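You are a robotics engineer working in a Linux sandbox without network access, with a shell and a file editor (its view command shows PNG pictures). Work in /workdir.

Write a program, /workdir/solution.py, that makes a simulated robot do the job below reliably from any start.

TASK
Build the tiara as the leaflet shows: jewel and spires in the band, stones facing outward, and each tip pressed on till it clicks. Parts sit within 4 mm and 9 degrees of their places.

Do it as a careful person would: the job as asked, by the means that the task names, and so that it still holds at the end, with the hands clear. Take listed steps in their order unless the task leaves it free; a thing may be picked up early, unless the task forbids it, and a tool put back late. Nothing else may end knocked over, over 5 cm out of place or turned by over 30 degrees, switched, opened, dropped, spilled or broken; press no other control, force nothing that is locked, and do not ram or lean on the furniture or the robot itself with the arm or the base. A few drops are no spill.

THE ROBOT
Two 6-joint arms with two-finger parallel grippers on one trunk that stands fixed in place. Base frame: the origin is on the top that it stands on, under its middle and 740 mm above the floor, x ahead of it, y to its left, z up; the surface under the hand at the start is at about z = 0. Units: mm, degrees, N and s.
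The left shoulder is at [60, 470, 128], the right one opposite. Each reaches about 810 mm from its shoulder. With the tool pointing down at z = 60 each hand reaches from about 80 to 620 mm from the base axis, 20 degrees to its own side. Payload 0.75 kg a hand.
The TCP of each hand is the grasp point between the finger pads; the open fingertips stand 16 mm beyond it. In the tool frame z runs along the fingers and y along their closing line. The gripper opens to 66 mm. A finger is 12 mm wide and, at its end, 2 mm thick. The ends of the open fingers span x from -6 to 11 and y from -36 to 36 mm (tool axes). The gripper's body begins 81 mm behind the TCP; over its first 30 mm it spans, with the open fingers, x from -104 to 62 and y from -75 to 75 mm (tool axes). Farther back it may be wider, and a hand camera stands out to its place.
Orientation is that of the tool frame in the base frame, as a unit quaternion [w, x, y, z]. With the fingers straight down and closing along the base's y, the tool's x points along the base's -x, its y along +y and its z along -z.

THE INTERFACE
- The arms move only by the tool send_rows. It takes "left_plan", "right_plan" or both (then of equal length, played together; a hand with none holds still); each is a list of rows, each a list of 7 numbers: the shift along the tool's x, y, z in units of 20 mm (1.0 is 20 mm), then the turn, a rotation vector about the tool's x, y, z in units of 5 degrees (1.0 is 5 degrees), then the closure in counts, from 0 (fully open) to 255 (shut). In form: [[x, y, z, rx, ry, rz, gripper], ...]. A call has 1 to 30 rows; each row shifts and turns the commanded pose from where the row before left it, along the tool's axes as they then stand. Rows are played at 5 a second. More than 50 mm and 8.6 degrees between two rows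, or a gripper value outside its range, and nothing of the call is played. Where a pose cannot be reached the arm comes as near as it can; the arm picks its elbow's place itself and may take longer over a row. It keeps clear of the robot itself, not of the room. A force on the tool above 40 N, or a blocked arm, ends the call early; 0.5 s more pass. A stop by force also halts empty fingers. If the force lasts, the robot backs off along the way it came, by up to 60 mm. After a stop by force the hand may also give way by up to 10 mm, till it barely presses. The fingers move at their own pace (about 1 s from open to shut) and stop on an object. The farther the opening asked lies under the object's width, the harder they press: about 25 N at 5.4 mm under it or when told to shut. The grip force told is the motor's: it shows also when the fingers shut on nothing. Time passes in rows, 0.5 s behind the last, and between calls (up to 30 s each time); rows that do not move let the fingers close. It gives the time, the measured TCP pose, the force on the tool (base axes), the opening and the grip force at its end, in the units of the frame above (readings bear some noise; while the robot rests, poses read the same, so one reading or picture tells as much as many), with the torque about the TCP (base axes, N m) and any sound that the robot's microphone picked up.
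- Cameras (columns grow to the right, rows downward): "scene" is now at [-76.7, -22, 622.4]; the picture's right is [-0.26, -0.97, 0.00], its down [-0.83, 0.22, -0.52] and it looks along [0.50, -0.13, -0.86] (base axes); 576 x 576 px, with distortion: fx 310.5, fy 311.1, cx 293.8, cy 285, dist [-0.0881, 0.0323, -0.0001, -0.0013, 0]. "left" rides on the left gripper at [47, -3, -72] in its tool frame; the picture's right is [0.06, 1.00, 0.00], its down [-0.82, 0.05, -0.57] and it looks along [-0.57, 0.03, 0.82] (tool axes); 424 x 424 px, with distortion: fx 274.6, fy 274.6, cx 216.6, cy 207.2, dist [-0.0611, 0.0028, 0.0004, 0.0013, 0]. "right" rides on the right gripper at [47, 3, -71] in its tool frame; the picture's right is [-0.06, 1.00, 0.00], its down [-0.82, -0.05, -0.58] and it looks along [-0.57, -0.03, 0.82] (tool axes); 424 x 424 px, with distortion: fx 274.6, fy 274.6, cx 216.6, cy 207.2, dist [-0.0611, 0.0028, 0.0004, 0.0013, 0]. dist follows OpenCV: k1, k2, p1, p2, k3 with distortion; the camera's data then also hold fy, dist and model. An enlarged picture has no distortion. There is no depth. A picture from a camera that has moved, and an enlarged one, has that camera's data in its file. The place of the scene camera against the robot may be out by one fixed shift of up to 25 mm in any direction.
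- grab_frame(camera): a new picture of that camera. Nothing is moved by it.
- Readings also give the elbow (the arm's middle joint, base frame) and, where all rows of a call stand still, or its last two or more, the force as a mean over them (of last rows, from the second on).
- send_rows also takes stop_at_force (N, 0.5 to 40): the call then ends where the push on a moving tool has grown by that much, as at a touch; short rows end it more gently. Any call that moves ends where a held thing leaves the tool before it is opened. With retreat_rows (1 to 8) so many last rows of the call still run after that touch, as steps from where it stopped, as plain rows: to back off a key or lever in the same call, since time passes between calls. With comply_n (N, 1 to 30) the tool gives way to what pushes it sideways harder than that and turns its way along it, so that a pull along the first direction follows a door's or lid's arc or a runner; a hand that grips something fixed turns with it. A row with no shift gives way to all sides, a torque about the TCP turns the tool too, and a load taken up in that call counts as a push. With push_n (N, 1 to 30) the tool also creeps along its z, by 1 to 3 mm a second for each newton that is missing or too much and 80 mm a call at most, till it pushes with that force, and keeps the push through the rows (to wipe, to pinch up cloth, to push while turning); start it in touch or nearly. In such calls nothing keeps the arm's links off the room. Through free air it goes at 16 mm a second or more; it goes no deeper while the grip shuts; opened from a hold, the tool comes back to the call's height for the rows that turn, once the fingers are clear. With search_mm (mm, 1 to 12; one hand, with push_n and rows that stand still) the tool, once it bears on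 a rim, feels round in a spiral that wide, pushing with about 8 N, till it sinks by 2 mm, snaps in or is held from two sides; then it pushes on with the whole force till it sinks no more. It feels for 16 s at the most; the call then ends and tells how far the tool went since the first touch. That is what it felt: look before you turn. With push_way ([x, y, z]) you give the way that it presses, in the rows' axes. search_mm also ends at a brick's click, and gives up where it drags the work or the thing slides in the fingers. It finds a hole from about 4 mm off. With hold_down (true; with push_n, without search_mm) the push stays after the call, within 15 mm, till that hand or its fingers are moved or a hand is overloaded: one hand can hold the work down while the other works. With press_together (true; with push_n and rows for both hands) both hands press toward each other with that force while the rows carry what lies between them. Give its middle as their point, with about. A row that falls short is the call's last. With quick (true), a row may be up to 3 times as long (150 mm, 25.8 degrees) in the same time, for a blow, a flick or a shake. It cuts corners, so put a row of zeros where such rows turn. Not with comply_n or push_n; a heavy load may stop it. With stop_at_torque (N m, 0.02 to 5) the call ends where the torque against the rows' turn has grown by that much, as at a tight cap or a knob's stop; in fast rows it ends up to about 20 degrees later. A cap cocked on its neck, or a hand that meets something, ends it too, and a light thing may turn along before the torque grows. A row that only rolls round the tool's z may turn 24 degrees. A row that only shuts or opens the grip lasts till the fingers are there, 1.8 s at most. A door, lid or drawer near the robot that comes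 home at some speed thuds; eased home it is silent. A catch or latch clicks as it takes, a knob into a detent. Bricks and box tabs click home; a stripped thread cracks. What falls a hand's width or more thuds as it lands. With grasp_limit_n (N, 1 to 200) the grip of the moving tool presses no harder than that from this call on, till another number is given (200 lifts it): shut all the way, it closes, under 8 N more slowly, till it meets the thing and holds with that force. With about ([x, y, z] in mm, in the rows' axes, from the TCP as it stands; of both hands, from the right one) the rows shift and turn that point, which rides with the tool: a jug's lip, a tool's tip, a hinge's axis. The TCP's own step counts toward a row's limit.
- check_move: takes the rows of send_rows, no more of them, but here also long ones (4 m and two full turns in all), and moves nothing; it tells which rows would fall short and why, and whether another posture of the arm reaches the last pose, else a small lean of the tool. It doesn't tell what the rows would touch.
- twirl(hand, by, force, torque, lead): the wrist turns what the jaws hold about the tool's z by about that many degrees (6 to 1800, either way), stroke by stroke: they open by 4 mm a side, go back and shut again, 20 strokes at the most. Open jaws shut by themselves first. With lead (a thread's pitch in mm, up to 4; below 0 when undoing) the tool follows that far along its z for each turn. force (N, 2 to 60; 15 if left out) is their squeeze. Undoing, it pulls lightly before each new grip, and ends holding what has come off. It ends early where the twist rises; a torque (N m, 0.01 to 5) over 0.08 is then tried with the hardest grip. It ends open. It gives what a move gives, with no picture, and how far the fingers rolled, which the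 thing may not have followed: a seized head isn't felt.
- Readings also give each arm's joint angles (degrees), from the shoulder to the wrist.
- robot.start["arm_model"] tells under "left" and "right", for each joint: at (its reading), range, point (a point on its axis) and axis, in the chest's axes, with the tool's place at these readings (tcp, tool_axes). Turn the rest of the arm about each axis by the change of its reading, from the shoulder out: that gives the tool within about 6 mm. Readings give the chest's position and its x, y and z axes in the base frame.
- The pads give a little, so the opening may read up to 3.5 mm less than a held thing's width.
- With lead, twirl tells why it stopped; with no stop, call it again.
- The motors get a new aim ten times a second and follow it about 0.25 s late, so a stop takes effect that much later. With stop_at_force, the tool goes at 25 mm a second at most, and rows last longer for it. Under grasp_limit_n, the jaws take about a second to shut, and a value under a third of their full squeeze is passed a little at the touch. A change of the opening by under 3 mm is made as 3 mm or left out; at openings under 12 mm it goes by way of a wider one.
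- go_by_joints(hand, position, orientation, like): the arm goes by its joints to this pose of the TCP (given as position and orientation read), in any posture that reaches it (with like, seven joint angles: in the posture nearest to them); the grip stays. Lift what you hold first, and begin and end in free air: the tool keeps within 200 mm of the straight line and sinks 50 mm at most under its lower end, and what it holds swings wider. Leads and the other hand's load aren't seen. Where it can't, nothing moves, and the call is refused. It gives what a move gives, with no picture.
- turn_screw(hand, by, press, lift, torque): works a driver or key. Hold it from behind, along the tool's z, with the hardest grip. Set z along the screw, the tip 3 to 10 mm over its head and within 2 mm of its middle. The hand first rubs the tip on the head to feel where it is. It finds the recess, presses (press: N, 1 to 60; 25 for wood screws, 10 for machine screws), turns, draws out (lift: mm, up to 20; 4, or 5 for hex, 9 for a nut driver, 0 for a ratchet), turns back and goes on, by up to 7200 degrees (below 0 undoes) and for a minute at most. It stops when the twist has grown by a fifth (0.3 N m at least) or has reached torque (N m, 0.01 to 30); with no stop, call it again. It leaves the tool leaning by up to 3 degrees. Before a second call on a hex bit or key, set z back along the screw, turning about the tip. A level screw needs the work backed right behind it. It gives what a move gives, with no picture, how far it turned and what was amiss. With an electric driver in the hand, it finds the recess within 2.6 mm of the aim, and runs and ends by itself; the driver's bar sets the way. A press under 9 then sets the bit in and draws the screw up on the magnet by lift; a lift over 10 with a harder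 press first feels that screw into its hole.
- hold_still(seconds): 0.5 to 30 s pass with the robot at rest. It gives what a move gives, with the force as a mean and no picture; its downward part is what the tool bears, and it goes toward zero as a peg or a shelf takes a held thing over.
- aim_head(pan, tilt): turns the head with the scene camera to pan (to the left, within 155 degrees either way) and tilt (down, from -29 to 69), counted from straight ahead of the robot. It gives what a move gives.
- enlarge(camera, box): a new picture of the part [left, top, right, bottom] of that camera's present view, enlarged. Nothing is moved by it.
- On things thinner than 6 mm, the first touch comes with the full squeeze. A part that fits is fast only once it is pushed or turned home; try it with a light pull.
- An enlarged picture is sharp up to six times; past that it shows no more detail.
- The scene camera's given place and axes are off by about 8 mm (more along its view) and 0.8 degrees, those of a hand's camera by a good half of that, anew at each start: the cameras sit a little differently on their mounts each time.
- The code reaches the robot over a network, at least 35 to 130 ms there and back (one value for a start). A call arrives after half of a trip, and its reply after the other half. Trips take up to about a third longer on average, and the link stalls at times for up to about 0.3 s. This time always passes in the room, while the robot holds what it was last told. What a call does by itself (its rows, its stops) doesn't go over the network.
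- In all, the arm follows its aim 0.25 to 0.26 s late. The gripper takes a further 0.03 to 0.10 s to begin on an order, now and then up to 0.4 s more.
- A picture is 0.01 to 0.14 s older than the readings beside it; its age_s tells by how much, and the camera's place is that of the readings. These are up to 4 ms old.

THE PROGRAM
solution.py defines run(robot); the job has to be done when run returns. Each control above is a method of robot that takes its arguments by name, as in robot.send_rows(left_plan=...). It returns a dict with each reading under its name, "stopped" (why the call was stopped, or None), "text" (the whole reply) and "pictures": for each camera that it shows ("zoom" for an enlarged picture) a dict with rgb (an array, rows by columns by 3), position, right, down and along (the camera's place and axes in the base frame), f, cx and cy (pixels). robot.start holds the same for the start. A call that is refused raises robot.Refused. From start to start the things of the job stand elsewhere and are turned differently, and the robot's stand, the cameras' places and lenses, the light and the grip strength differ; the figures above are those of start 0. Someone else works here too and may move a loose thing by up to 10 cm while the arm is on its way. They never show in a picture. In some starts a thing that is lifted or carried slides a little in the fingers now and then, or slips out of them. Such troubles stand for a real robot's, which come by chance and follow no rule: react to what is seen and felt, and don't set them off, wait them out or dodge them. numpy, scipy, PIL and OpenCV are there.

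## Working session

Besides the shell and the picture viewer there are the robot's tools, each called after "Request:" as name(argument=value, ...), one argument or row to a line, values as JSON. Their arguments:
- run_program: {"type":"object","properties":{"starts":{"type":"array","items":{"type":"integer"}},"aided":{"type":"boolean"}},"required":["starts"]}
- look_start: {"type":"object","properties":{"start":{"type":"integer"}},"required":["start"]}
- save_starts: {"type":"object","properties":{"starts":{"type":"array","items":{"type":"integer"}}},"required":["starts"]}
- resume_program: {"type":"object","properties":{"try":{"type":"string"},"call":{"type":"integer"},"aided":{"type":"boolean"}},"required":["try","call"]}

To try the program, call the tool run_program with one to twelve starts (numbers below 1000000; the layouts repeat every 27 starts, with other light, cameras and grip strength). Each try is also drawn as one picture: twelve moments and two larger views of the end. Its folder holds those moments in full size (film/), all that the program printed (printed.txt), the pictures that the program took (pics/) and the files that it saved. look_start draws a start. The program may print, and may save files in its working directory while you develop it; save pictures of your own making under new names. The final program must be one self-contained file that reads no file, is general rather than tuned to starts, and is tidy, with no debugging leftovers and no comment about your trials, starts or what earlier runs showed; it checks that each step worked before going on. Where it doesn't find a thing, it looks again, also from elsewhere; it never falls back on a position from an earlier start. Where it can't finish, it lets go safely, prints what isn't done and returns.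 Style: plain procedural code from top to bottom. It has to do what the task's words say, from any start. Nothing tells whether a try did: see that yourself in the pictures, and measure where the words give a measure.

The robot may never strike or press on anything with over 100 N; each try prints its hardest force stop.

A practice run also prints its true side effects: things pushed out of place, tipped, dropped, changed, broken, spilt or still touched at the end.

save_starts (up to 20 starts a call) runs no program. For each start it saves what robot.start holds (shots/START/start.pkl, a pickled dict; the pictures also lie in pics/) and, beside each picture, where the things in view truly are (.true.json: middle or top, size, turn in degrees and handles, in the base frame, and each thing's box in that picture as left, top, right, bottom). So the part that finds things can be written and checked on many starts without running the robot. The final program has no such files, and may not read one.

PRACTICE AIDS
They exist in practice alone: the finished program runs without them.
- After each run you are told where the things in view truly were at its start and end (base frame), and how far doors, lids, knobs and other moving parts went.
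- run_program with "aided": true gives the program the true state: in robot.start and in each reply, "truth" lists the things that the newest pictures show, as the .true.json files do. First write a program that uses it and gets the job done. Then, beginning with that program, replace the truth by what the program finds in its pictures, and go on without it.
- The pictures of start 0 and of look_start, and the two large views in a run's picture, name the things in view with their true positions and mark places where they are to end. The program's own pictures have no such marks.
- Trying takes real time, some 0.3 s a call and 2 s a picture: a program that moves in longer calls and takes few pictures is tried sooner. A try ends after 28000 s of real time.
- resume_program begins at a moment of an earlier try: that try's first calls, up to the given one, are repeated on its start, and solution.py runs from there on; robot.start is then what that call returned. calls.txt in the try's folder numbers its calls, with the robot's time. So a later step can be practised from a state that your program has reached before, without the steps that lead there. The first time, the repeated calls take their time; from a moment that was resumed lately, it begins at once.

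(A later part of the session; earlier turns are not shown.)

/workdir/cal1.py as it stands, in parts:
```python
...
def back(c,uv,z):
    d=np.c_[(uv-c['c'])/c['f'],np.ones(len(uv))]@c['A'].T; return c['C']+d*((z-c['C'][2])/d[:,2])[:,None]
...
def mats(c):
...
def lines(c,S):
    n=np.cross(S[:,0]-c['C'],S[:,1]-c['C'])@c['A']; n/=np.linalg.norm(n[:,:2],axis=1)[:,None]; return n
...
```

```bash
cd /workdir; mkdir -p src; cat > src/00_head.py <<'EOF'
"""Builds the tiara: jewel and spires go into the band, then the tips are pressed on.

Poses are 4x4 matrices in the base frame; lengths are in mm and angles in degrees.
"""
from types import SimpleNamespace as Record

import cv2
import numpy as np
from scipy.spatial.transform import Rotation

X, Y, Z = np.eye(3)
RAD = np.pi / 180


class Trouble(Exception):
    """A step that can't be completed."""


# ---------------------------------------------------------------- geometry

def unit(v):
    v = np.asarray(v, float)
    return v / np.maximum(np.linalg.norm(v, axis=-1, keepdims=True), 1e-12)


def heading(azimuth):
    return np.array([np.cos(azimuth * RAD), np.sin(azimuth * RAD), 0.0])


def azimuth_of(v):
    return np.arctan2(v[1], v[0]) / RAD


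def wrap(angle):
    return (angle + 180) % 360 - 180


def pose(position=(0, 0, 0), turn=(0, 0, 0)):
    """The pose with this position and this rotation vector."""
    t = np.eye(4)
    t[:3, :3] = cv2.Rodrigues(np.asarray(turn, float) * RAD)[0]
    t[:3, 3] = position
    return t


def frame(position, x, z):
    """The pose with its z axis along z and its x axis as near to x as may be."""
    z = unit(z)
    y = unit(np.cross(z, x))
    t = np.eye(4)
    t[:3] = np.column_stack([np.cross(y, z), y, z, position])
    return t


def inverse(t):
    return np.linalg.inv(t)


def carry(t, points):
    return np.asarray(points, float) @ t[:3, :3].T + t[:3, 3]


def turn_of(t):
    return Rotation.from_matrix(t[:3, :3]).as_rotvec() / RAD


def shifted(t, shift):
    return pose(shift) @ t


def gap_between(a, b):
    """Shift and turn, in base axes, that take pose a to pose b."""
    return np.r_[b[:3, 3] - a[:3, 3], turn_of(b @ inverse(a))]


def nudged(t, step):
    """Pose t after a shift and a turn about its own origin, both in base axes."""
    return pose(t[:3, 3] + step[:3], step[3:]) @ shifted(t, -t[:3, 3])


def tool_pose(position, azimuth, lean=0.0):
    """The tool pointing down, its camera toward azimuth and its body leaning to that side."""
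    return pose(position, Z * azimuth) @ pose(turn=Y * lean) @ pose(turn=X * 180)


EOF
cat > src/10_arm.py <<'EOF'
# ---------------------------------------------------------------- arms

JOINT_AXES = (Z, Y, Y, Z, Y, Z)
JOINT_READINGS = [0, 1, 3, 4, 5, 6]
FRICTION = np.array([0.28, 0.62, 0.45, 0.10, 0.12, 0.35])
FULL_OPENING = 66.5


def picture_pose(picture):
    return frame(picture['position'], picture['right'], picture['along'])


def make_arm(robot, name):
    """An arm's links, from its model. Joint angles of the left arm are mirrored into those of a right one."""
    start = robot.start
    model = start['arm_model'][name]
    sign = 1 if name == 'right' else -1
    mirror = np.array([sign, 1, 1, sign, 1, sign])
    q = np.array(model['at'])[JOINT_READINGS] * mirror
    point = np.array(model['point'])
    upper = pose(turn=-Y * q[1])[:3, :3] @ pose(turn=-Z * q[0])[:3, :3] @ (point[3] - point[1])
    links = [point[1] + np.round(start['chest position']), 0 * Z, upper * [1, 0, 1],
             Z * np.linalg.norm(point[5] - point[3]), 0 * Z, 0 * Z, Z * np.linalg.norm(model['tcp'] - point[5])]
    arm = Record(name=name, mirror=mirror, links=[pose(link) for link in links], q=q, grip=0, opening=FULL_OPENING,
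                 bias=np.zeros(6), bias_variance=np.full(6, 0.5), load=None)
    arm.bent_links = list(arm.links)
    take_readings(arm, start)
    arm.aim = arm.q.copy()
    arm.given_mount = inverse(chain(arm.links, arm.q)[-1]) @ picture_pose(start['pictures'][name])
    arm.mount = arm.given_mount
    return arm


def chain(links, q):
    """The frames of the six joints, each before its own turn, and that of the tool."""
    frames = [links[0]]
    for axis, angle, link in zip(JOINT_AXES, q, links[1:]):
        frames.append(frames[-1] @ pose(turn=axis * angle) @ link)
    return frames


def jacobian(frames, point):
    """How a point that rides on the tool shifts and turns with each degree of each joint."""
    axes = np.array([f[:3, :3] @ axis for f, axis in zip(frames, JOINT_AXES)])
    origins = np.array([f[:3, 3] for f in frames[:6]])
    return np.vstack([np.cross(axes, point - origins).T * RAD, axes.T])


def nominal_joints(arm, target):
    """Joint angles for a pose as the motors read it, with the elbow up, or None if it is out of reach."""
    upper, fore = arm.links[2][:3, 3], arm.links[3][2, 3]
    wrist = target[:3, 3] - target[:3, 2] * arm.links[6][2, 3] - arm.links[0][:3, 3]
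    length, span = np.linalg.norm(upper), np.linalg.norm(wrist)
    if not 40 < span < length + fore - 1:
        return None
    rise = np.arctan2(np.hypot(wrist[0], wrist[1]), wrist[2])
    shoulder = rise - np.arccos((length ** 2 + span ** 2 - fore ** 2) / (2 * length * span))
    bend = np.pi - np.arccos((length ** 2 + fore ** 2 - span ** 2) / (2 * length * fore))
    offset = np.arctan2(upper[0], upper[2])
    q = np.array([np.arctan2(wrist[1], wrist[0]), shoulder - offset, bend + offset]) / RAD
    r = (pose(turn=Z * q[0]) @ pose(turn=Y * (q[1] + q[2])))[:3, :3].T @ target[:3, :3]
    return np.r_[q, np.array([np.arctan2(r[1, 2], r[0, 2]), np.arccos(np.clip(r[2, 2], -1, 1)),
                              np.arctan2(r[2, 1], -r[2, 0])]) / RAD]


def joints_for(arm, target, near=None):
    """Joint readings at which the tool truly has this pose, or None."""
    q = nominal_joints(arm, target) if near is None else near
    if q is None:
        return None
    for _ in range(12):
        frames = chain(arm.bent_links, q)
        miss = gap_between(frames[-1], target)
        if np.abs(miss).max() < 0.02:
            return q
        step = np.linalg.lstsq(jacobian(frames, frames[-1][:3, 3]), miss, rcond=1e-4)[0]
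        q = q + step / max(1, np.abs(step).max() / 15)
    return None


def tool_of(arm, q=None):
    return chain(arm.bent_links, arm.q if q is None else q)[-1]


def take_readings(arm, reply):
    """Merges the rounded readings of joints, elbow and tool into finer joint angles."""
    name = arm.name
    q = np.array(reply[name + '_joint angles'])[JOINT_READINGS] * arm.mirror
    frames = chain(arm.links, q)
    tool, elbow = frames[-1][:3, 3], frames[2][:3, 3]
    rows = np.vstack([np.eye(6) / 0.035, jacobian(frames, tool)[:3] / 0.08,
                      jacobian(frames, elbow)[:3] * [1, 1, 0, 0, 0, 0] / 0.1])
    misses = np.r_[np.zeros(6), (reply[name + '_position'] - tool) / 0.08, (reply[name + '_elbow'] - elbow) / 0.1]
    arm.q = q + np.linalg.lstsq(rows, misses, rcond=None)[0]
    arm.opening = reply[name + '_width']
    arm.force = np.array(reply[name + '_force'])


def play(cell, arm, aims, opening=None, **options):
    """Sends the motors through these joint aims, one row each. Tells why the arm stopped early, if it did."""
    if opening is not None:
        arm.grip = int(np.clip(round(255 * (1 - opening / FULL_OPENING)), 0, 255))
    rows, last = [], chain(arm.links, arm.aim)[-1]
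    for aim in aims:
        target = chain(arm.links, aim)[-1]
        step = inverse(last) @ target
        rows.append([*map(float, step[:3, 3] / 20), *map(float, turn_of(step) / 5), arm.grip])
        last = target
    for first in range(0, len(rows), 30):
        reply = cell.robot.send_rows(**{arm.name + '_plan': rows[first:first + 30]}, **options)
        for each in cell.arms:
            take_readings(each, reply)
        arm.aim = aims[min(first + 30, len(rows)) - 1].copy()
        cell.reply = reply
        log_move(cell, arm, reply)  #DBG
        if reply['stopped']:
            arm.aim = arm.q.copy()
            return reply['stopped']
    return None


def in_steps(arm, start, end, stride):
    """Joint aims from start to end, so close that the tool goes about stride mm at most in a row."""
    frames = chain(arm.links, (start + end) / 2)
    change = jacobian(frames, frames[-1][:3, 3]) @ (end - start)
    turn = np.abs(end - start)
    count = max(np.linalg.norm(change[:3]) / stride, turn[:3].max() / stride * 8,
                (np.linalg.norm(change[3:]) + turn.max()) / 2 / min(6, stride / 2))
    return list(np.linspace(start, end, int(count) + 2)[1:])


def follow(cell, arm, path, stride=30, opening=None, rest=0):
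    """Moves through these joint readings, leading each joint by what its friction will hold it back."""
    aims, last, here = [], arm.aim, arm.q
    way = np.zeros(6)
    for q in path:
        way = np.clip((q - here) / 0.06, -1, 1)
        aim = q - arm.bias + FRICTION * way
        aims += in_steps(arm, last, aim, stride)
        last, here = aim, q
    before = arm.q
    stopped = play(cell, arm, aims + [last] * rest, opening)
    if stopped:
        return stopped
    moved = arm.q - before
    sliding = (np.abs(moved) > 0.08) & (np.abs(way) == 1) & ((moved * way > 0) | (len(path) > 1))
    arm.bias_variance = np.minimum(arm.bias_variance + 0.001 + (np.abs(moved).max() / 60) ** 2, 0.5)
    gain = sliding * arm.bias_variance / (arm.bias_variance + 0.015)
    arm.bias = arm.bias + gain * (arm.q - arm.aim + FRICTION * way - arm.bias)
    arm.bias_variance = arm.bias_variance * (1 - gain)
    return None


EOF
cat > src/20_cam.py <<'EOF'
# ---------------------------------------------------------------- cameras

def project(view, points):
    p = carry(inverse(view.pose), points)
    return p[..., :2] / np.maximum(p[..., 2:], 1) * view.f + view.centre


def rays(view, pixels):
    flat = (np.asarray(pixels, float) - view.centre) / view.f
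    return unit(np.concatenate([flat, np.ones_like(flat[..., :1])], -1) @ view.pose[:3, :3].T)


def on_level(view, pixels, z):
    """Where the lines of sight through these pixels meet the level plane at height z."""
    ray, eye = rays(view, pixels), view.pose[:3, 3]
    return eye + ray * (z - eye[2]) / np.minimum(ray[..., 2:], -1e-3)


def sample(image, pixels):
    flat = np.asarray(pixels, np.float32).reshape(-1, 2)
    width = min(len(flat), 1024) or 1
    grid = np.vstack([flat, np.zeros((-len(flat) % width + width, 2), np.float32)]).reshape(-1, width, 2)
    values = cv2.remap(image, grid, None, cv2.INTER_LINEAR, borderMode=cv2.BORDER_REPLICATE)
    return values.reshape(-1, *image.shape[2:])[:len(flat)].reshape(np.shape(pixels)[:-1] + image.shape[2:])


def in_picture(view, pixels, margin=4):
    return ((pixels > margin) & (pixels < len(view.rgb) - 1 - margin)).all(-1)


def camera_pose(cell, arm, q=None):
    """Where the arm's camera truly is; with no arm, the scene camera."""
    return cell.scene_pose if arm is None else tool_of(arm, q) @ arm.mount


def look(cell, arm, point=None, span=0.0):
    """A picture without distortion: the whole view, or enlarged to span mm around a point."""
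    name = arm.name if arm else 'scene'
    lens = cell.robot.start['pictures'][name]
    size = len(lens['rgb'])
    box = [0, 0, size, size]
    if point is not None:
        p = carry(inverse(camera_pose(cell, arm)), point)
        flat = p[:2] / max(p[2], 1)
        radius = min(flat @ flat, 1.5)
        middle = flat * (1 + lens['dist'][0] * radius + lens['dist'][1] * radius ** 2) * lens['f']
        half = np.clip(span / 2 * lens['f'] / max(p[2], 1), size / 12, size / 2)
        middle = np.clip(middle + [lens['cx'], lens['cy']], half, size - half)
        box = [int(round(edge)) for edge in (*(middle - half), *(middle + half))]
    picture = cell.robot.enlarge(camera=name, box=box)['pictures']['zoom']
    view = Record(arm=arm, rgb=np.asarray(picture['rgb'], np.float32), f=picture['f'], q=None,
                  centre=np.array([picture['cx'], picture['cy']]))
    if arm:
        view.q = joints_for(Record(bent_links=arm.links), picture_pose(picture) @ inverse(arm.given_mount), arm.q)
        view.q = arm.q if view.q is None else view.q
        view.opening = arm.opening
    view.pose = camera_pose(cell, arm, view.q)
    log_view(cell, view)  #DBG
    return view


def hue_maps(view):
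    """How much bluer than the table's wood each pixel is, and how bright against that wood."""
    rgb = cv2.GaussianBlur(view.rgb, (0, 0), 1.0) + 6
    blue, light = np.log(rgb[..., 2] / rgb[..., 0]), rgb.mean(2)
    bright = light > min(80, np.percentile(light, 90))
    wood = np.percentile(blue[bright], 10)
    return blue - wood, light / np.median(light[bright & (blue <= wood + 0.1)])


EOF
cat > src/30_cal.py <<'EOF'
# ---------------------------------------------------------------- calibration
# One Kalman filter holds the places of the three mats, the scene camera's error and, for each arm,
# a small shift and turn at every joint, at the tool and at the camera. It is fed with the mats' edges.

MAT_TOP = 8.0
MAT_HALF_SIZES = np.array([[105.9, 90.9], [105.9, 95.9], [105.9, 75.9]])
SPIRE_MAT, BAND_MAT, TIP_MAT = range(3)
ERRORS_AT = {'scene': slice(9, 15), 'left': slice(15, 63), 'right': slice(63, 111)}


def start_filter(cell):
    spread = np.tile([0.35] * 3 + [0.06] * 3, (8, 1))
    spread[0] = [0.9] * 3 + [0.4] * 3
    spread[7] = [4.0] * 3 + [0.35] * 3
    for joint, axis in enumerate(JOINT_AXES):
        spread[joint, 3:] += axis * (0.45 if joint < 3 else 2.0)
    cell.state = np.zeros(111)
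    cell.covariance = np.diag(np.r_[[30, 30, 3] * 3, [15] * 3, [0.8] * 3, spread.ravel(), spread.ravel()] ** 2)
    use_state(cell, cell.state)


def use_state(cell, state):
    cell.state = state
    cell.mats = [pose((x, y, MAT_TOP), Z * yaw) for x, y, yaw in state[:9].reshape(3, 3)]
    cell.scene_pose = picture_pose(cell.robot.start['pictures']['scene']) @ pose(*state[9:15].reshape(2, 3))
    for arm in cell.arms:
        errors = [pose(*error) for error in state[ERRORS_AT[arm.name]].reshape(8, 2, 3)]
        arm.bent_links = [link @ error for link, error in zip(arm.links, errors)]
        arm.mount = arm.given_mount @ errors[7]


def camera_sensitivity(cell, view):
    """How the camera of this view shifts and turns with each number of the filter's state."""
    frames = [view.pose] if view.arm is None else chain(view.arm.bent_links, view.q) + [view.pose]
    blocks = []
    for f in frames:
        axes = f[:3, :3]
        blocks.append(np.block([[axes, np.cross(axes.T, view.pose[:3, 3] - f[:3, 3]).T * RAD], [0 * axes, axes]]))
    matrix = np.zeros((6, len(cell.state)))
    matrix[:, ERRORS_AT[view.arm.name if view.arm else 'scene']] = np.hstack(blocks)
    return matrix


def pixel_rates(view, points, normals, pivot):
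    """How far the points move along their normals in the picture when they shift, or turn about the pivot."""
    p = carry(inverse(view.pose), points)
    inward = -(normals * p[:, :2]).sum(1) / p[:, 2]
    rate = np.column_stack([normals, inward]) @ view.pose[:3, :3].T * view.f / p[:, 2:]
    return np.hstack([rate, np.cross(points - pivot, rate) * RAD])


def felt_mask(view):
    blue, light = hue_maps(view)
    return (blue > 0.45) & (light < 0.68) & (light > 0.15), (blue < 0.25) & (light > 0.28)


def felt_border(view):
    """Pixels where felt meets wood, with their normals toward the wood."""
    felt, wood = felt_mask(view)
    felt = cv2.morphologyEx(felt.astype(np.uint8), cv2.MORPH_OPEN, np.ones((3, 3)))
    outlines = cv2.findContours(felt, cv2.RETR_EXTERNAL, cv2.CHAIN_APPROX_NONE)[0]
    pixels = np.vstack([np.zeros((1, 2))] + [line[::2, 0] for line in outlines if len(line) > 60])
    soft = cv2.GaussianBlur(felt.astype(np.float32), (0, 0), 2.5)
    normals = -unit(sample(np.dstack([cv2.Sobel(soft, -1, 1, 0), cv2.Sobel(soft, -1, 0, 1)]), pixels))
    steps = np.arange(-3, 4.01, 0.5)
    red = sample(cv2.GaussianBlur(view.rgb[..., 0], (0, 0), 0.8), pixels[:, None] + steps[:, None] * normals[:, None])
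    slope = red[:, 2:] - red[:, :-2]
    weight = np.maximum(slope - 0.6 * slope.max(1, keepdims=True), 0) + 1e-9
    pixels = pixels + normals * ((weight * steps[1:-1]).sum(1) / weight.sum(1))[:, None]
    keep = in_picture(view, pixels, 6) & (slope.max(1) > 8) & (np.abs(steps[1:-1][slope.argmax(1)] - 0.5) < 2.6)
    keep &= sample(wood.astype(np.float32), pixels + 2.5 * normals) > 0.4
    return pixels[keep], normals[keep]


def border_misses(cell, view, pixels, normals, reach):
    """Pairs border pixels with the mats' sides: their distances, and how these change with camera and mats."""
    corners = np.array([[1, 1, 0], [-1, 1, 0], [-1, -1, 0], [1, -1, 0]])
    starts = np.array([carry(mat, corners * [*half, 0]) for mat, half in zip(cell.mats, MAT_HALF_SIZES)])
    sides = (np.roll(starts, -1, 1) - starts).reshape(-1, 3)
    starts = starts.reshape(-1, 3)
    share = ((on_level(view, pixels, MAT_TOP)[:, None] - starts) * sides).sum(2) / (sides ** 2).sum(1)
    nearest = starts + np.clip(share, 0, 1)[..., None] * sides
    seen = project(view, nearest)
    outward = unit(project(view, nearest + sides / 500) - seen) @ [[0, 1], [-1, 0]]
    distance = np.linalg.norm(pixels[:, None] - seen, axis=2) + 1e3 * ((outward * normals[:, None]).sum(2) < 0.85)
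    index = np.flatnonzero(distance.min(1) < reach)
    side = distance[index].argmin(1)
    points, outward = nearest[index, side], outward[index, side]
    by_mats = np.zeros((len(index), len(cell.state)))
    for m, mat in enumerate(cell.mats):
        rates = pixel_rates(view, points, outward, mat[:3, 3])[:, [0, 1, 5]]
        by_mats[:, 3 * m:3 * m + 3] = rates * (side // 4 == m)[:, None]
    misses = ((pixels[index] - seen[index, side]) * outward).sum(1)
    return misses, -pixel_rates(view, points, outward, view.pose[:3, 3]), by_mats


def calibrate(cell, view, reaches=(60, 40, 25, 15, 8, 4, 2.5, 1.5, 1.2)):
    """Updates the filter with the mats' edges in this view, if they fit. Tells whether they did."""
    pixels, normals = felt_border(view)
    if len(pixels) < 60:
        return False
    prior, count = cell.state, len(cell.state)
    information = np.zeros((count + 6, count + 6))
    information[:count, :count] = np.linalg.inv(cell.covariance)
    information[count:, count:] = np.diag(np.array([0.15] * 3 + [0.02] * 3) ** -2.0)
    change = np.zeros(count + 6)
    for reach in reaches:
        view.pose = nudged(camera_pose(cell, view.arm, view.q), change[count:])
        misses, by_camera, by_mats = border_misses(cell, view, pixels, normals, reach)
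        rows = np.hstack([by_camera @ camera_sensitivity(cell, view) + by_mats, by_camera])
        noise = max(reach / 3, 0.6)
        weights = 1 / (noise ** 2 + 4 * misses ** 2)
        total = information + rows.T @ (rows * weights[:, None])
        change = np.linalg.solve(total, rows.T @ (weights * (misses + rows @ change)))
        use_state(cell, prior + change[:count])
    surprise = change @ information @ change
    good = len(misses) > max(50, 0.6 * len(pixels)) and surprise < 45
    note('cal', view.arm and view.arm.name, len(misses), len(pixels), 'rms %.2f surprise %.1f' % (misses.std() if len(misses) else 0, surprise), good)  #DBG
    if good:
        cell.covariance = np.linalg.inv(total)[:count, :count]
    else:
        use_state(cell, prior)
    view.pose = camera_pose(cell, view.arm, view.q)
    return good


def top_view(view, image, z, x_range, y_range, grain=1.0):
    """The image laid out on the level plane at height z, with the base coordinates of its cells."""
    x, y = np.meshgrid(np.arange(*x_range, grain), np.arange(*y_range, grain), indexing='ij')
    points = np.dstack([x, y, np.full_like(x, z)])
    pixels = project(view, points)
    inside = in_picture(view, pixels, 1)
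    return sample(image, pixels) * inside.reshape(inside.shape + (1,) * (image.ndim - 2)), points


def find_mats(cell):
    """Finds the three felt mats, which lie side by side, in the scene picture."""
    view = look(cell, None)
    felt, points = top_view(view, felt_mask(view)[0].astype(np.float32), MAT_TOP, (20, 560), (-650, 350))
    felt = cv2.morphologyEx((felt > 0.5).astype(np.uint8), cv2.MORPH_OPEN, np.ones((3, 3)))
    felt = cv2.morphologyEx(felt, cv2.MORPH_CLOSE, np.ones((11, 11)))
    count, labels, stats, _ = cv2.connectedComponentsWithStats(felt)
    found = []
    for label in 1 + np.argsort(-stats[1:, cv2.CC_STAT_AREA]):
        (x, y), sides, yaw = cv2.minAreaRect(points[labels == label][:, :2].astype(np.float32))
        if 120 < min(sides) and max(sides) < 250 and len(found) < 3:
            found.append([x, y, (yaw + 45) % 90 - 45])
    if len(found) < 3:
        return False
    use_state(cell, np.r_[np.ravel(sorted(found, key=lambda mat: -mat[1])), cell.state[9:]])
    return calibrate(cell, view, (12, 8, 5, 3, 2, 1.5, 1.2))


EOF
cat > src/dbg.py <<'EOF'
import pickle, time
np.set_printoptions(precision=2, suppress=True, linewidth=200)
DBG = Record(moves=[], views=[], lines=[], tag='', calls=0, t0=time.time(), keep=True)
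def note(*a):
    DBG.lines.append('[%d v%d] ' % (DBG.calls, len(DBG.views)) + ' '.join(str(x) for x in a))
def log_move(cell, arm, reply):
    DBG.calls += 1
    DBG.moves.append(dict(call=DBG.calls, tag=DBG.tag, arm=arm.name, aim=arm.aim.copy(), q=arm.q.copy(), bias=arm.bias.copy(), tool=tool_of(arm), force=arm.force, opening=arm.opening, time=reply['time'], grip_force=reply[arm.name + '_grip_force'], extra={k: v for k, v in reply.items() if k != 'text' and not k.startswith(('left', 'right', 'chest', 'head', 'pictures', 'time'))}))
    if reply['stopped']: note('STOP', reply['stopped'])
    for line in reply['text'].split('\n'):
        if not line.startswith(('left', 'right', 'chest', 'head', 'time')): note('TEXT', line)
def log_view(cell, view):
    DBG.calls += 1
    view.index = len(DBG.views)
    DBG.views.append(dict(call=DBG.calls, tag=DBG.tag, arm=view.arm and view.arm.name, f=view.f, centre=view.centre, q=view.q, pose=view.pose.copy(), opening=getattr(view, 'opening', None), mount=view.arm and view.arm.mount.copy()))
    DBG.views[-1]['png'] = cv2.imencode('.jpg', view.rgb.astype(np.uint8)[:, :, ::-1], [cv2.IMWRITE_JPEG_QUALITY, 98, cv2.IMWRITE_JPEG_SAMPLING_FACTOR, cv2.IMWRITE_JPEG_SAMPLING_FACTOR_444])[1]
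def plain(x):
    if isinstance(x, Record): return {k: plain(v) for k, v in vars(x).items() if k not in ('robot', 'reply')} | {'__rec': 1}
    if isinstance(x, (list, tuple)): return [plain(v) for v in x]
    return x
def dump(cell):
    open('notes.txt', 'w').write('\n'.join(DBG.lines) + '\nreal %.0f s\n' % (time.time() - DBG.t0))
    start = dict(cell.robot.start)
    pickle.dump(dict(moves=DBG.moves, views=DBG.views, cell=plain(cell), start=start), open('log.pkl', 'wb'))
EOF
cat > e4.py <<'EOF'
def facing(arm, point, azimuth, lean, distance, up=0.2):
    """tool pose whose camera sees the point from this distance, a little beyond the fingertips"""
    t = tool_pose((0, 0, 0), azimuth, lean)
    return shifted(t, point - carry(t @ arm.mount, unit([0, -up, 1]) * distance))
def go(cell, arm, target, opening=None, rest=3):
    q = joints_for(arm, target)
    assert q is not None and abs(q[5]) < 172 and 12 < q[4] < 124, q
    follow(cell, arm, [q], opening=opening, rest=rest)
def setup(robot):
    cell = Record(robot=robot)
    cell.left, cell.right = cell.arms = [make_arm(robot, 'left'), make_arm(robot, 'right')]
    start_filter(cell)
    return cell
def park(cell, arm):
    t = tool_of(arm); go(cell, arm, shifted(t, Z * max(0, 200 - t[2, 3])), rest=0)
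    go(cell, arm, tool_pose((330, 400 if arm is cell.left else -420, 230), 180))
def basic_cal(cell):
    for arm in cell.arms: park(cell, arm)
    print(find_mats(cell))
    for m in cell.mats: calibrate(cell, look(cell, None, m[:3, 3], 330))
    S, B, T = cell.mats
    for arm, views in ((cell.right, [(B, (-40, -90), 180, 0), (B, (-60, 20), -120, 20), (S, (-20, -70), -90, 25), (B, (-70, -60), -60, 10), (B, (0, -90), -20, -20), (T, (-70, 20), 90, -10), (B, (-60, 80), 150, -15)]),
                       (cell.left, [(S, (-40, -70), 180, 0), (S, (-60, 40), 120, 20), (B, (-20, 60), 90, 25), (S, (-70, -60), 60, 10), (S, (0, 0), 20, -20), (S, (-70, 60), -90, -10), (S, (-60, -20), -150, -15)])):
        DBG.tag = 'cal'
        for mat, (x, y), az, lean in views:
            t = facing(arm, carry(mat, (x, y, 0)), az, lean, 270)
            t[2, 3] = max(t[2, 3], 150); t[0, 3] = min(t[0, 3], 330)
            try: go(cell, arm, t)
            except AssertionError as e: note('skip', az, e); continue
            calibrate(cell, look(cell, arm))
        park(cell, arm)
def run(robot):
    cell = setup(robot)
    try: body(cell)
    finally: dump(cell)
EOF
cat > e4b.py <<'EOF'
def body(cell):
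    truth = cell.robot.start['truth']; basic_cal(cell); L, R = cell.arms
    band = np.array(truth[0]['centre'])
    # fingers
    for arm in cell.arms:
        go(cell, arm, tool_pose((230, 330 if arm is L else -300, 200), 0 if arm is L else -10, 0))
        DBG.tag = 'finger'
        for w in (66.5, 50, 30, 12):
            play(cell, arm, [arm.aim] * 5, opening=w); look(cell, arm)
            for s in (-1, 1): look(cell, arm, carry(tool_of(arm), (0, s * (w / 2 + 3), 8)), 36)
        play(cell, arm, [arm.aim] * 5, opening=66.5); park(cell, arm)
    # band from above
    DBG.tag = 'band'
    for az, lean, pt in ((180, -25, (-65, 0, 8)), (-130, 25, (-60, -30, 0)), (-90, -25, (-20, -65, 8))):
        go(cell, R, facing(R, band + pt, az, lean, 175, 0.25)); look(cell, R)
        for d in ((0, 0, 0), (5, 25, 0), (5, -25, 0)): look(cell, R, band + pt + d, 45)
    # loose tips
    DBG.tag = 'tips'
    for t in truth:
        if 'tip' in t['name'] and t['centre'][0] < 445 and t['centre'][1] > -460:
            c = np.array(t['centre'], float)
            for az, lean in ((180, -10), (-110, 25)):
                try: go(cell, R, shifted(facing(R, c, az, lean, 150, 0.3), 0 * Z))
                except AssertionError: continue
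                look(cell, R, c, 35); note(t)
    park(cell, R)
    # spires from the front and from the side
    DBG.tag = 'spires'
    sp = [t for t in truth if 'spire' in t['name'] or 'jewel' in t['name']]
    for t in sp:
        c = np.array(t['centre'], float)
        if c[0] < 310:
            go(cell, L, facing(L, c + 10 * Z, 170, 25, 190, 0.35)); look(cell, L, c, 95); look(cell, L, c + Z * (t['size'][2] / 2 - 10), 30); look(cell, L, c * [1, 1, 0] + 22 * Z, 30); note(t)
    for t in (sp[0], sp[4], sp[5]):
        c = np.array(t['centre'], float)
        go(cell, L, facing(L, c + 10 * Z, 90, 15, 200, 0.3)); look(cell, L, c, 95); note(t)
    park(cell, L)
    # the right gripper as the left camera sees it
    DBG.tag = 'gripper'
    for az, lean in ((180, 0), (-90, 0), (90, -20)):
        go(cell, R, tool_pose((270, -150, 170), az, lean), opening=20)
        c = carry(tool_of(R), (0, 0, -70))
        go(cell, L, facing(L, c, 100, 40, 330, 0.15)); note('R', tool_of(R).tolist())
        v = look(cell, L, c, 300); DBG.views[-1]['other'] = tool_of(R)
        v = look(cell, L, carry(tool_of(R), (0, 0, -15)), 90); DBG.views[-1]['other'] = tool_of(R)
EOF
cat src/00_head.py src/10_arm.py src/20_cam.py src/30_cal.py src/dbg.py e4.py e4b.py > solution.py; python3 - <<'EOF'
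exec(open('/workdir/solution.py').read())
s=pickle.load(open('/workdir/shots/17/start.pkl','rb')); cell=setup(Record(start=s))
for a in cell.arms:
    t=tool_of(a); print(a.q,nominal_joints(a,t),t[:3,3],s[a.name+'_position'],a.mount[:3].ravel(),[l[:3,3] for l in a.links])
print(tool_pose((0,0,0),180,20))
EOF
```

```text
[-0.21 -3.21 85.44  0.08 98.89 -0.2 ] [-0.21 -3.21 85.44  0.08 98.89 -0.2 ] [395.99 469.03 271.74] [396.0, 469.0, 271.8] [  0.06  -0.82  -0.57  47.5    1.     0.05   0.04  -2.52  -0.    -0.57   0.82 -71.75] [array([ 60., 470., 128.]), array([0., 0., 0.]), array([ 59.6 ,  -0.  , 300.02]), array([  0.  ,   0.  , 299.94]), array([0., 0., 0.]), array([0., 0., 0.]), array([  0.  ,   0.  , 199.74])]
[ -3.21 -17.09  98.45  -0.09  99.78  -3.2 ] [ -3.21 -17.09  98.45  -0.09  99.78  -3.2 ] [ 320.92 -484.92  277.69] [320.8, -484.9, 277.8] [ -0.06  -0.82  -0.57  47.86   1.    -0.05  -0.03   2.37   0.    -0.58   0.82 -71.77] [array([  60., -470.,  128.]), array([0., 0., 0.]), array([ 59.58,  -0.  , 300.06]), array([  0.  ,   0.  , 299.97]), array([0., 0., 0.]), array([0., 0., 0.]), array([  0.  ,   0.  , 199.73])]
[[-0.94  0.    0.34  0.  ]
 [ 0.    1.    0.    0.  ]
 [-0.34  0.   -0.94  0.  ]
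 [ 0.    0.    0.    1.  ]]
```

```bash
cd /workdir && ls && cat src/00_head.py src/10_arm.py
```

```text
cal1.py
cal2.py
cal3.py
cal_0.pkl
cal_10.pkl
cal_17.pkl
dyn.py
e2.py
e3.py
e4.py
e4b.py
exp_base.py
kin.py
pics
runs
shots
solution.py
src
start0
tools
v
"""Builds the tiara: jewel and spires go into the band, then the tips are pressed on.

Poses are 4x4 matrices in the base frame; lengths are in mm and angles in degrees.
"""
from types import SimpleNamespace as Record

import cv2
import numpy as np
from scipy.spatial.transform import Rotation

X, Y, Z = np.eye(3)
RAD = np.pi / 180


class Trouble(Exception):
    """A step that can't be completed."""


# ---------------------------------------------------------------- geometry

def unit(v):
    v = np.asarray(v, float)
    return v / np.maximum(np.linalg.norm(v, axis=-1, keepdims=True), 1e-12)


def heading(azimuth):
    return np.array([np.cos(azimuth * RAD), np.sin(azimuth * RAD), 0.0])


def azimuth_of(v):
    return np.arctan2(v[1], v[0]) / RAD


def wrap(angle):
    return (angle + 180) % 360 - 180


def pose(position=(0, 0, 0), turn=(0, 0, 0)):
    """The pose with this position and this rotation vector."""
    t = np.eye(4)
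    t[:3, :3] = cv2.Rodrigues(np.asarray(turn, float) * RAD)[0]
    t[:3, 3] = position
    return t


def frame(position, x, z):
    """The pose with its z axis along z and its x axis as near to x as may be."""
    z = unit(z)
    y = unit(np.cross(z, x))
    t = np.eye(4)
    t[:3] = np.column_stack([np.cross(y, z), y, z, position])
    return t


def inverse(t):
    return np.linalg.inv(t)


def carry(t, points):
    return np.asarray(points, float) @ t[:3, :3].T + t[:3, 3]


def turn_of(t):
    return Rotation.from_matrix(t[:3, :3]).as_rotvec() / RAD


def shifted(t, shift):
    return pose(shift) @ t


def gap_between(a, b):
    """Shift and turn, in base axes, that take pose a to pose b."""
    return np.r_[b[:3, 3] - a[:3, 3], turn_of(b @ inverse(a))]


def nudged(t, step):
    """Pose t after a shift and a turn about its own origin, both in base axes."""
    return pose(t[:3, 3] + step[:3], step[3:]) @ shifted(t, -t[:3, 3])


def tool_pose(position, azimuth, lean=0.0):
    """The tool pointing down, its camera toward azimuth and its body leaning to that side."""
    return pose(position, Z * azimuth) @ pose(turn=Y * lean) @ pose(turn=X * 180)


# ---------------------------------------------------------------- arms

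JOINT_AXES = (Z, Y, Y, Z, Y, Z)
JOINT_READINGS = [0, 1, 3, 4, 5, 6]
FRICTION = np.array([0.28, 0.62, 0.45, 0.10, 0.12, 0.35])
FULL_OPENING = 66.5


def picture_pose(picture):
    return frame(picture['position'], picture['right'], picture['along'])


def make_arm(robot, name):
    """An arm's links, from its model. Joint angles of the left arm are mirrored into those of a right one."""
    start = robot.start
    model = start['arm_model'][name]
    sign = 1 if name == 'right' else -1
    mirror = np.array([sign, 1, 1, sign, 1, sign])
    q = np.array(model['at'])[JOINT_READINGS] * mirror
    point = np.array(model['point'])
    upper = pose(turn=-Y * q[1])[:3, :3] @ pose(turn=-Z * q[0])[:3, :3] @ (point[3] - point[1])
    links = [point[1] + np.round(start['chest position']), 0 * Z, upper * [1, 0, 1],
             Z * np.linalg.norm(point[5] - point[3]), 0 * Z, 0 * Z, Z * np.linalg.norm(model['tcp'] - point[5])]
    arm = Record(name=name, mirror=mirror, links=[pose(link) for link in links], q=q, grip=0, opening=FULL_OPENING,
                 bias=np.zeros(6), bias_variance=np.full(6, 0.5), load=None)
    arm.bent_links = list(arm.links)
    take_readings(arm, start)
    arm.aim = arm.q.copy()
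    arm.given_mount = inverse(chain(arm.links, arm.q)[-1]) @ picture_pose(start['pictures'][name])
    arm.mount = arm.given_mount
    return arm


def chain(links, q):
    """The frames of the six joints, each before its own turn, and that of the tool."""
    frames = [links[0]]
    for axis, angle, link in zip(JOINT_AXES, q, links[1:]):
        frames.append(frames[-1] @ pose(turn=axis * angle) @ link)
    return frames


def jacobian(frames, point):
    """How a point that rides on the tool shifts and turns with each degree of each joint."""
    axes = np.array([f[:3, :3] @ axis for f, axis in zip(frames, JOINT_AXES)])
    origins = np.array([f[:3, 3] for f in frames[:6]])
    return np.vstack([np.cross(axes, point - origins).T * RAD, axes.T])


def nominal_joints(arm, target):
    """Joint angles for a pose as the motors read it, with the elbow up, or None if it is out of reach."""
    upper, fore = arm.links[2][:3, 3], arm.links[3][2, 3]
    wrist = target[:3, 3] - target[:3, 2] * arm.links[6][2, 3] - arm.links[0][:3, 3]
    length, span = np.linalg.norm(upper), np.linalg.norm(wrist)
    if not 40 < span < length + fore - 1:
        return None
    rise = np.arctan2(np.hypot(wrist[0], wrist[1]), wrist[2])
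    shoulder = rise - np.arccos((length ** 2 + span ** 2 - fore ** 2) / (2 * length * span))
    bend = np.pi - np.arccos((length ** 2 + fore ** 2 - span ** 2) / (2 * length * fore))
    offset = np.arctan2(upper[0], upper[2])
    q = np.array([np.arctan2(wrist[1], wrist[0]), shoulder - offset, bend + offset]) / RAD
    r = (pose(turn=Z * q[0]) @ pose(turn=Y * (q[1] + q[2])))[:3, :3].T @ target[:3, :3]
    return np.r_[q, np.array([np.arctan2(r[1, 2], r[0, 2]), np.arccos(np.clip(r[2, 2], -1, 1)),
                              np.arctan2(r[2, 1], -r[2, 0])]) / RAD]


def joints_for(arm, target, near=None):
    """Joint readings at which the tool truly has this pose, or None."""
    q = nominal_joints(arm, target) if near is None else near
    if q is None:
        return None
    for _ in range(12):
        frames = chain(arm.bent_links, q)
        miss = gap_between(frames[-1], target)
        if np.abs(miss).max() < 0.02:
            return q
        step = np.linalg.lstsq(jacobian(frames, frames[-1][:3, 3]), miss, rcond=1e-4)[0]
        q = q + step / max(1, np.abs(step).max() / 15)
    return None


def tool_of(arm, q=None):
    return chain(arm.bent_links, arm.q if q is None else q)[-1]


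def take_readings(arm, reply):
    """Merges the rounded readings of joints, elbow and tool into finer joint angles."""
    name = arm.name
    q = np.array(reply[name + '_joint angles'])[JOINT_READINGS] * arm.mirror
    frames = chain(arm.links, q)
    tool, elbow = frames[-1][:3, 3], frames[2][:3, 3]
    rows = np.vstack([np.eye(6) / 0.035, jacobian(frames, tool)[:3] / 0.08,
                      jacobian(frames, elbow)[:3] * [1, 1, 0, 0, 0, 0] / 0.1])
    misses = np.r_[np.zeros(6), (reply[name + '_position'] - tool) / 0.08, (reply[name + '_elbow'] - elbow) / 0.1]
    arm.q = q + np.linalg.lstsq(rows, misses, rcond=None)[0]
    arm.opening = reply[name + '_width']
    arm.force = np.array(reply[name + '_force'])


def play(cell, arm, aims, opening=None, **options):
    """Sends the motors through these joint aims, one row each. Tells why the arm stopped early, if it did."""
    if opening is not None:
        arm.grip = int(np.clip(round(255 * (1 - opening / FULL_OPENING)), 0, 255))
    rows, last = [], chain(arm.links, arm.aim)[-1]
    for aim in aims:
        target = chain(arm.links, aim)[-1]
        step = inverse(last) @ target
        rows.append([*map(float, step[:3, 3] / 20), *map(float, turn_of(step) / 5), arm.grip])
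        last = target
    for first in range(0, len(rows), 30):
        reply = cell.robot.send_rows(**{arm.name + '_plan': rows[first:first + 30]}, **options)
        for each in cell.arms:
            take_readings(each, reply)
        arm.aim = aims[min(first + 30, len(rows)) - 1].copy()
        cell.reply = reply
        log_move(cell, arm, reply)  #DBG
        if reply['stopped']:
            arm.aim = arm.q.copy()
            return reply['stopped']
    return None


def in_steps(arm, start, end, stride):
    """Joint aims from start to end, so close that the tool goes about stride mm at most in a row."""
    frames = chain(arm.links, (start + end) / 2)
    change = jacobian(frames, frames[-1][:3, 3]) @ (end - start)
    turn = np.abs(end - start)
    count = max(np.linalg.norm(change[:3]) / stride, turn[:3].max() / stride * 8,
                (np.linalg.norm(change[3:]) + turn.max()) / 2 / min(6, stride / 2))
    return list(np.linspace(start, end, int(count) + 2)[1:])


def follow(cell, arm, path, stride=30, opening=None, rest=0):
    """Moves through these joint readings, leading each joint by what its friction will hold it back."""
    aims, last, here = [], arm.aim, arm.q
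    way = np.zeros(6)
    for q in path:
        way = np.clip((q - here) / 0.06, -1, 1)
        aim = q - arm.bias + FRICTION * way
        aims += in_steps(arm, last, aim, stride)
        last, here = aim, q
    before = arm.q
    stopped = play(cell, arm, aims + [last] * rest, opening)
    if stopped:
        return stopped
    moved = arm.q - before
    sliding = (np.abs(moved) > 0.08) & (np.abs(way) == 1) & ((moved * way > 0) | (len(path) > 1))
    arm.bias_variance = np.minimum(arm.bias_variance + 0.001 + (np.abs(moved).max() / 60) ** 2, 0.5)
    gain = sliding * arm.bias_variance / (arm.bias_variance + 0.015)
    arm.bias = arm.bias + gain * (arm.q - arm.aim + FRICTION * way - arm.bias)
    arm.bias_variance = arm.bias_variance * (1 - gain)
    return None
```

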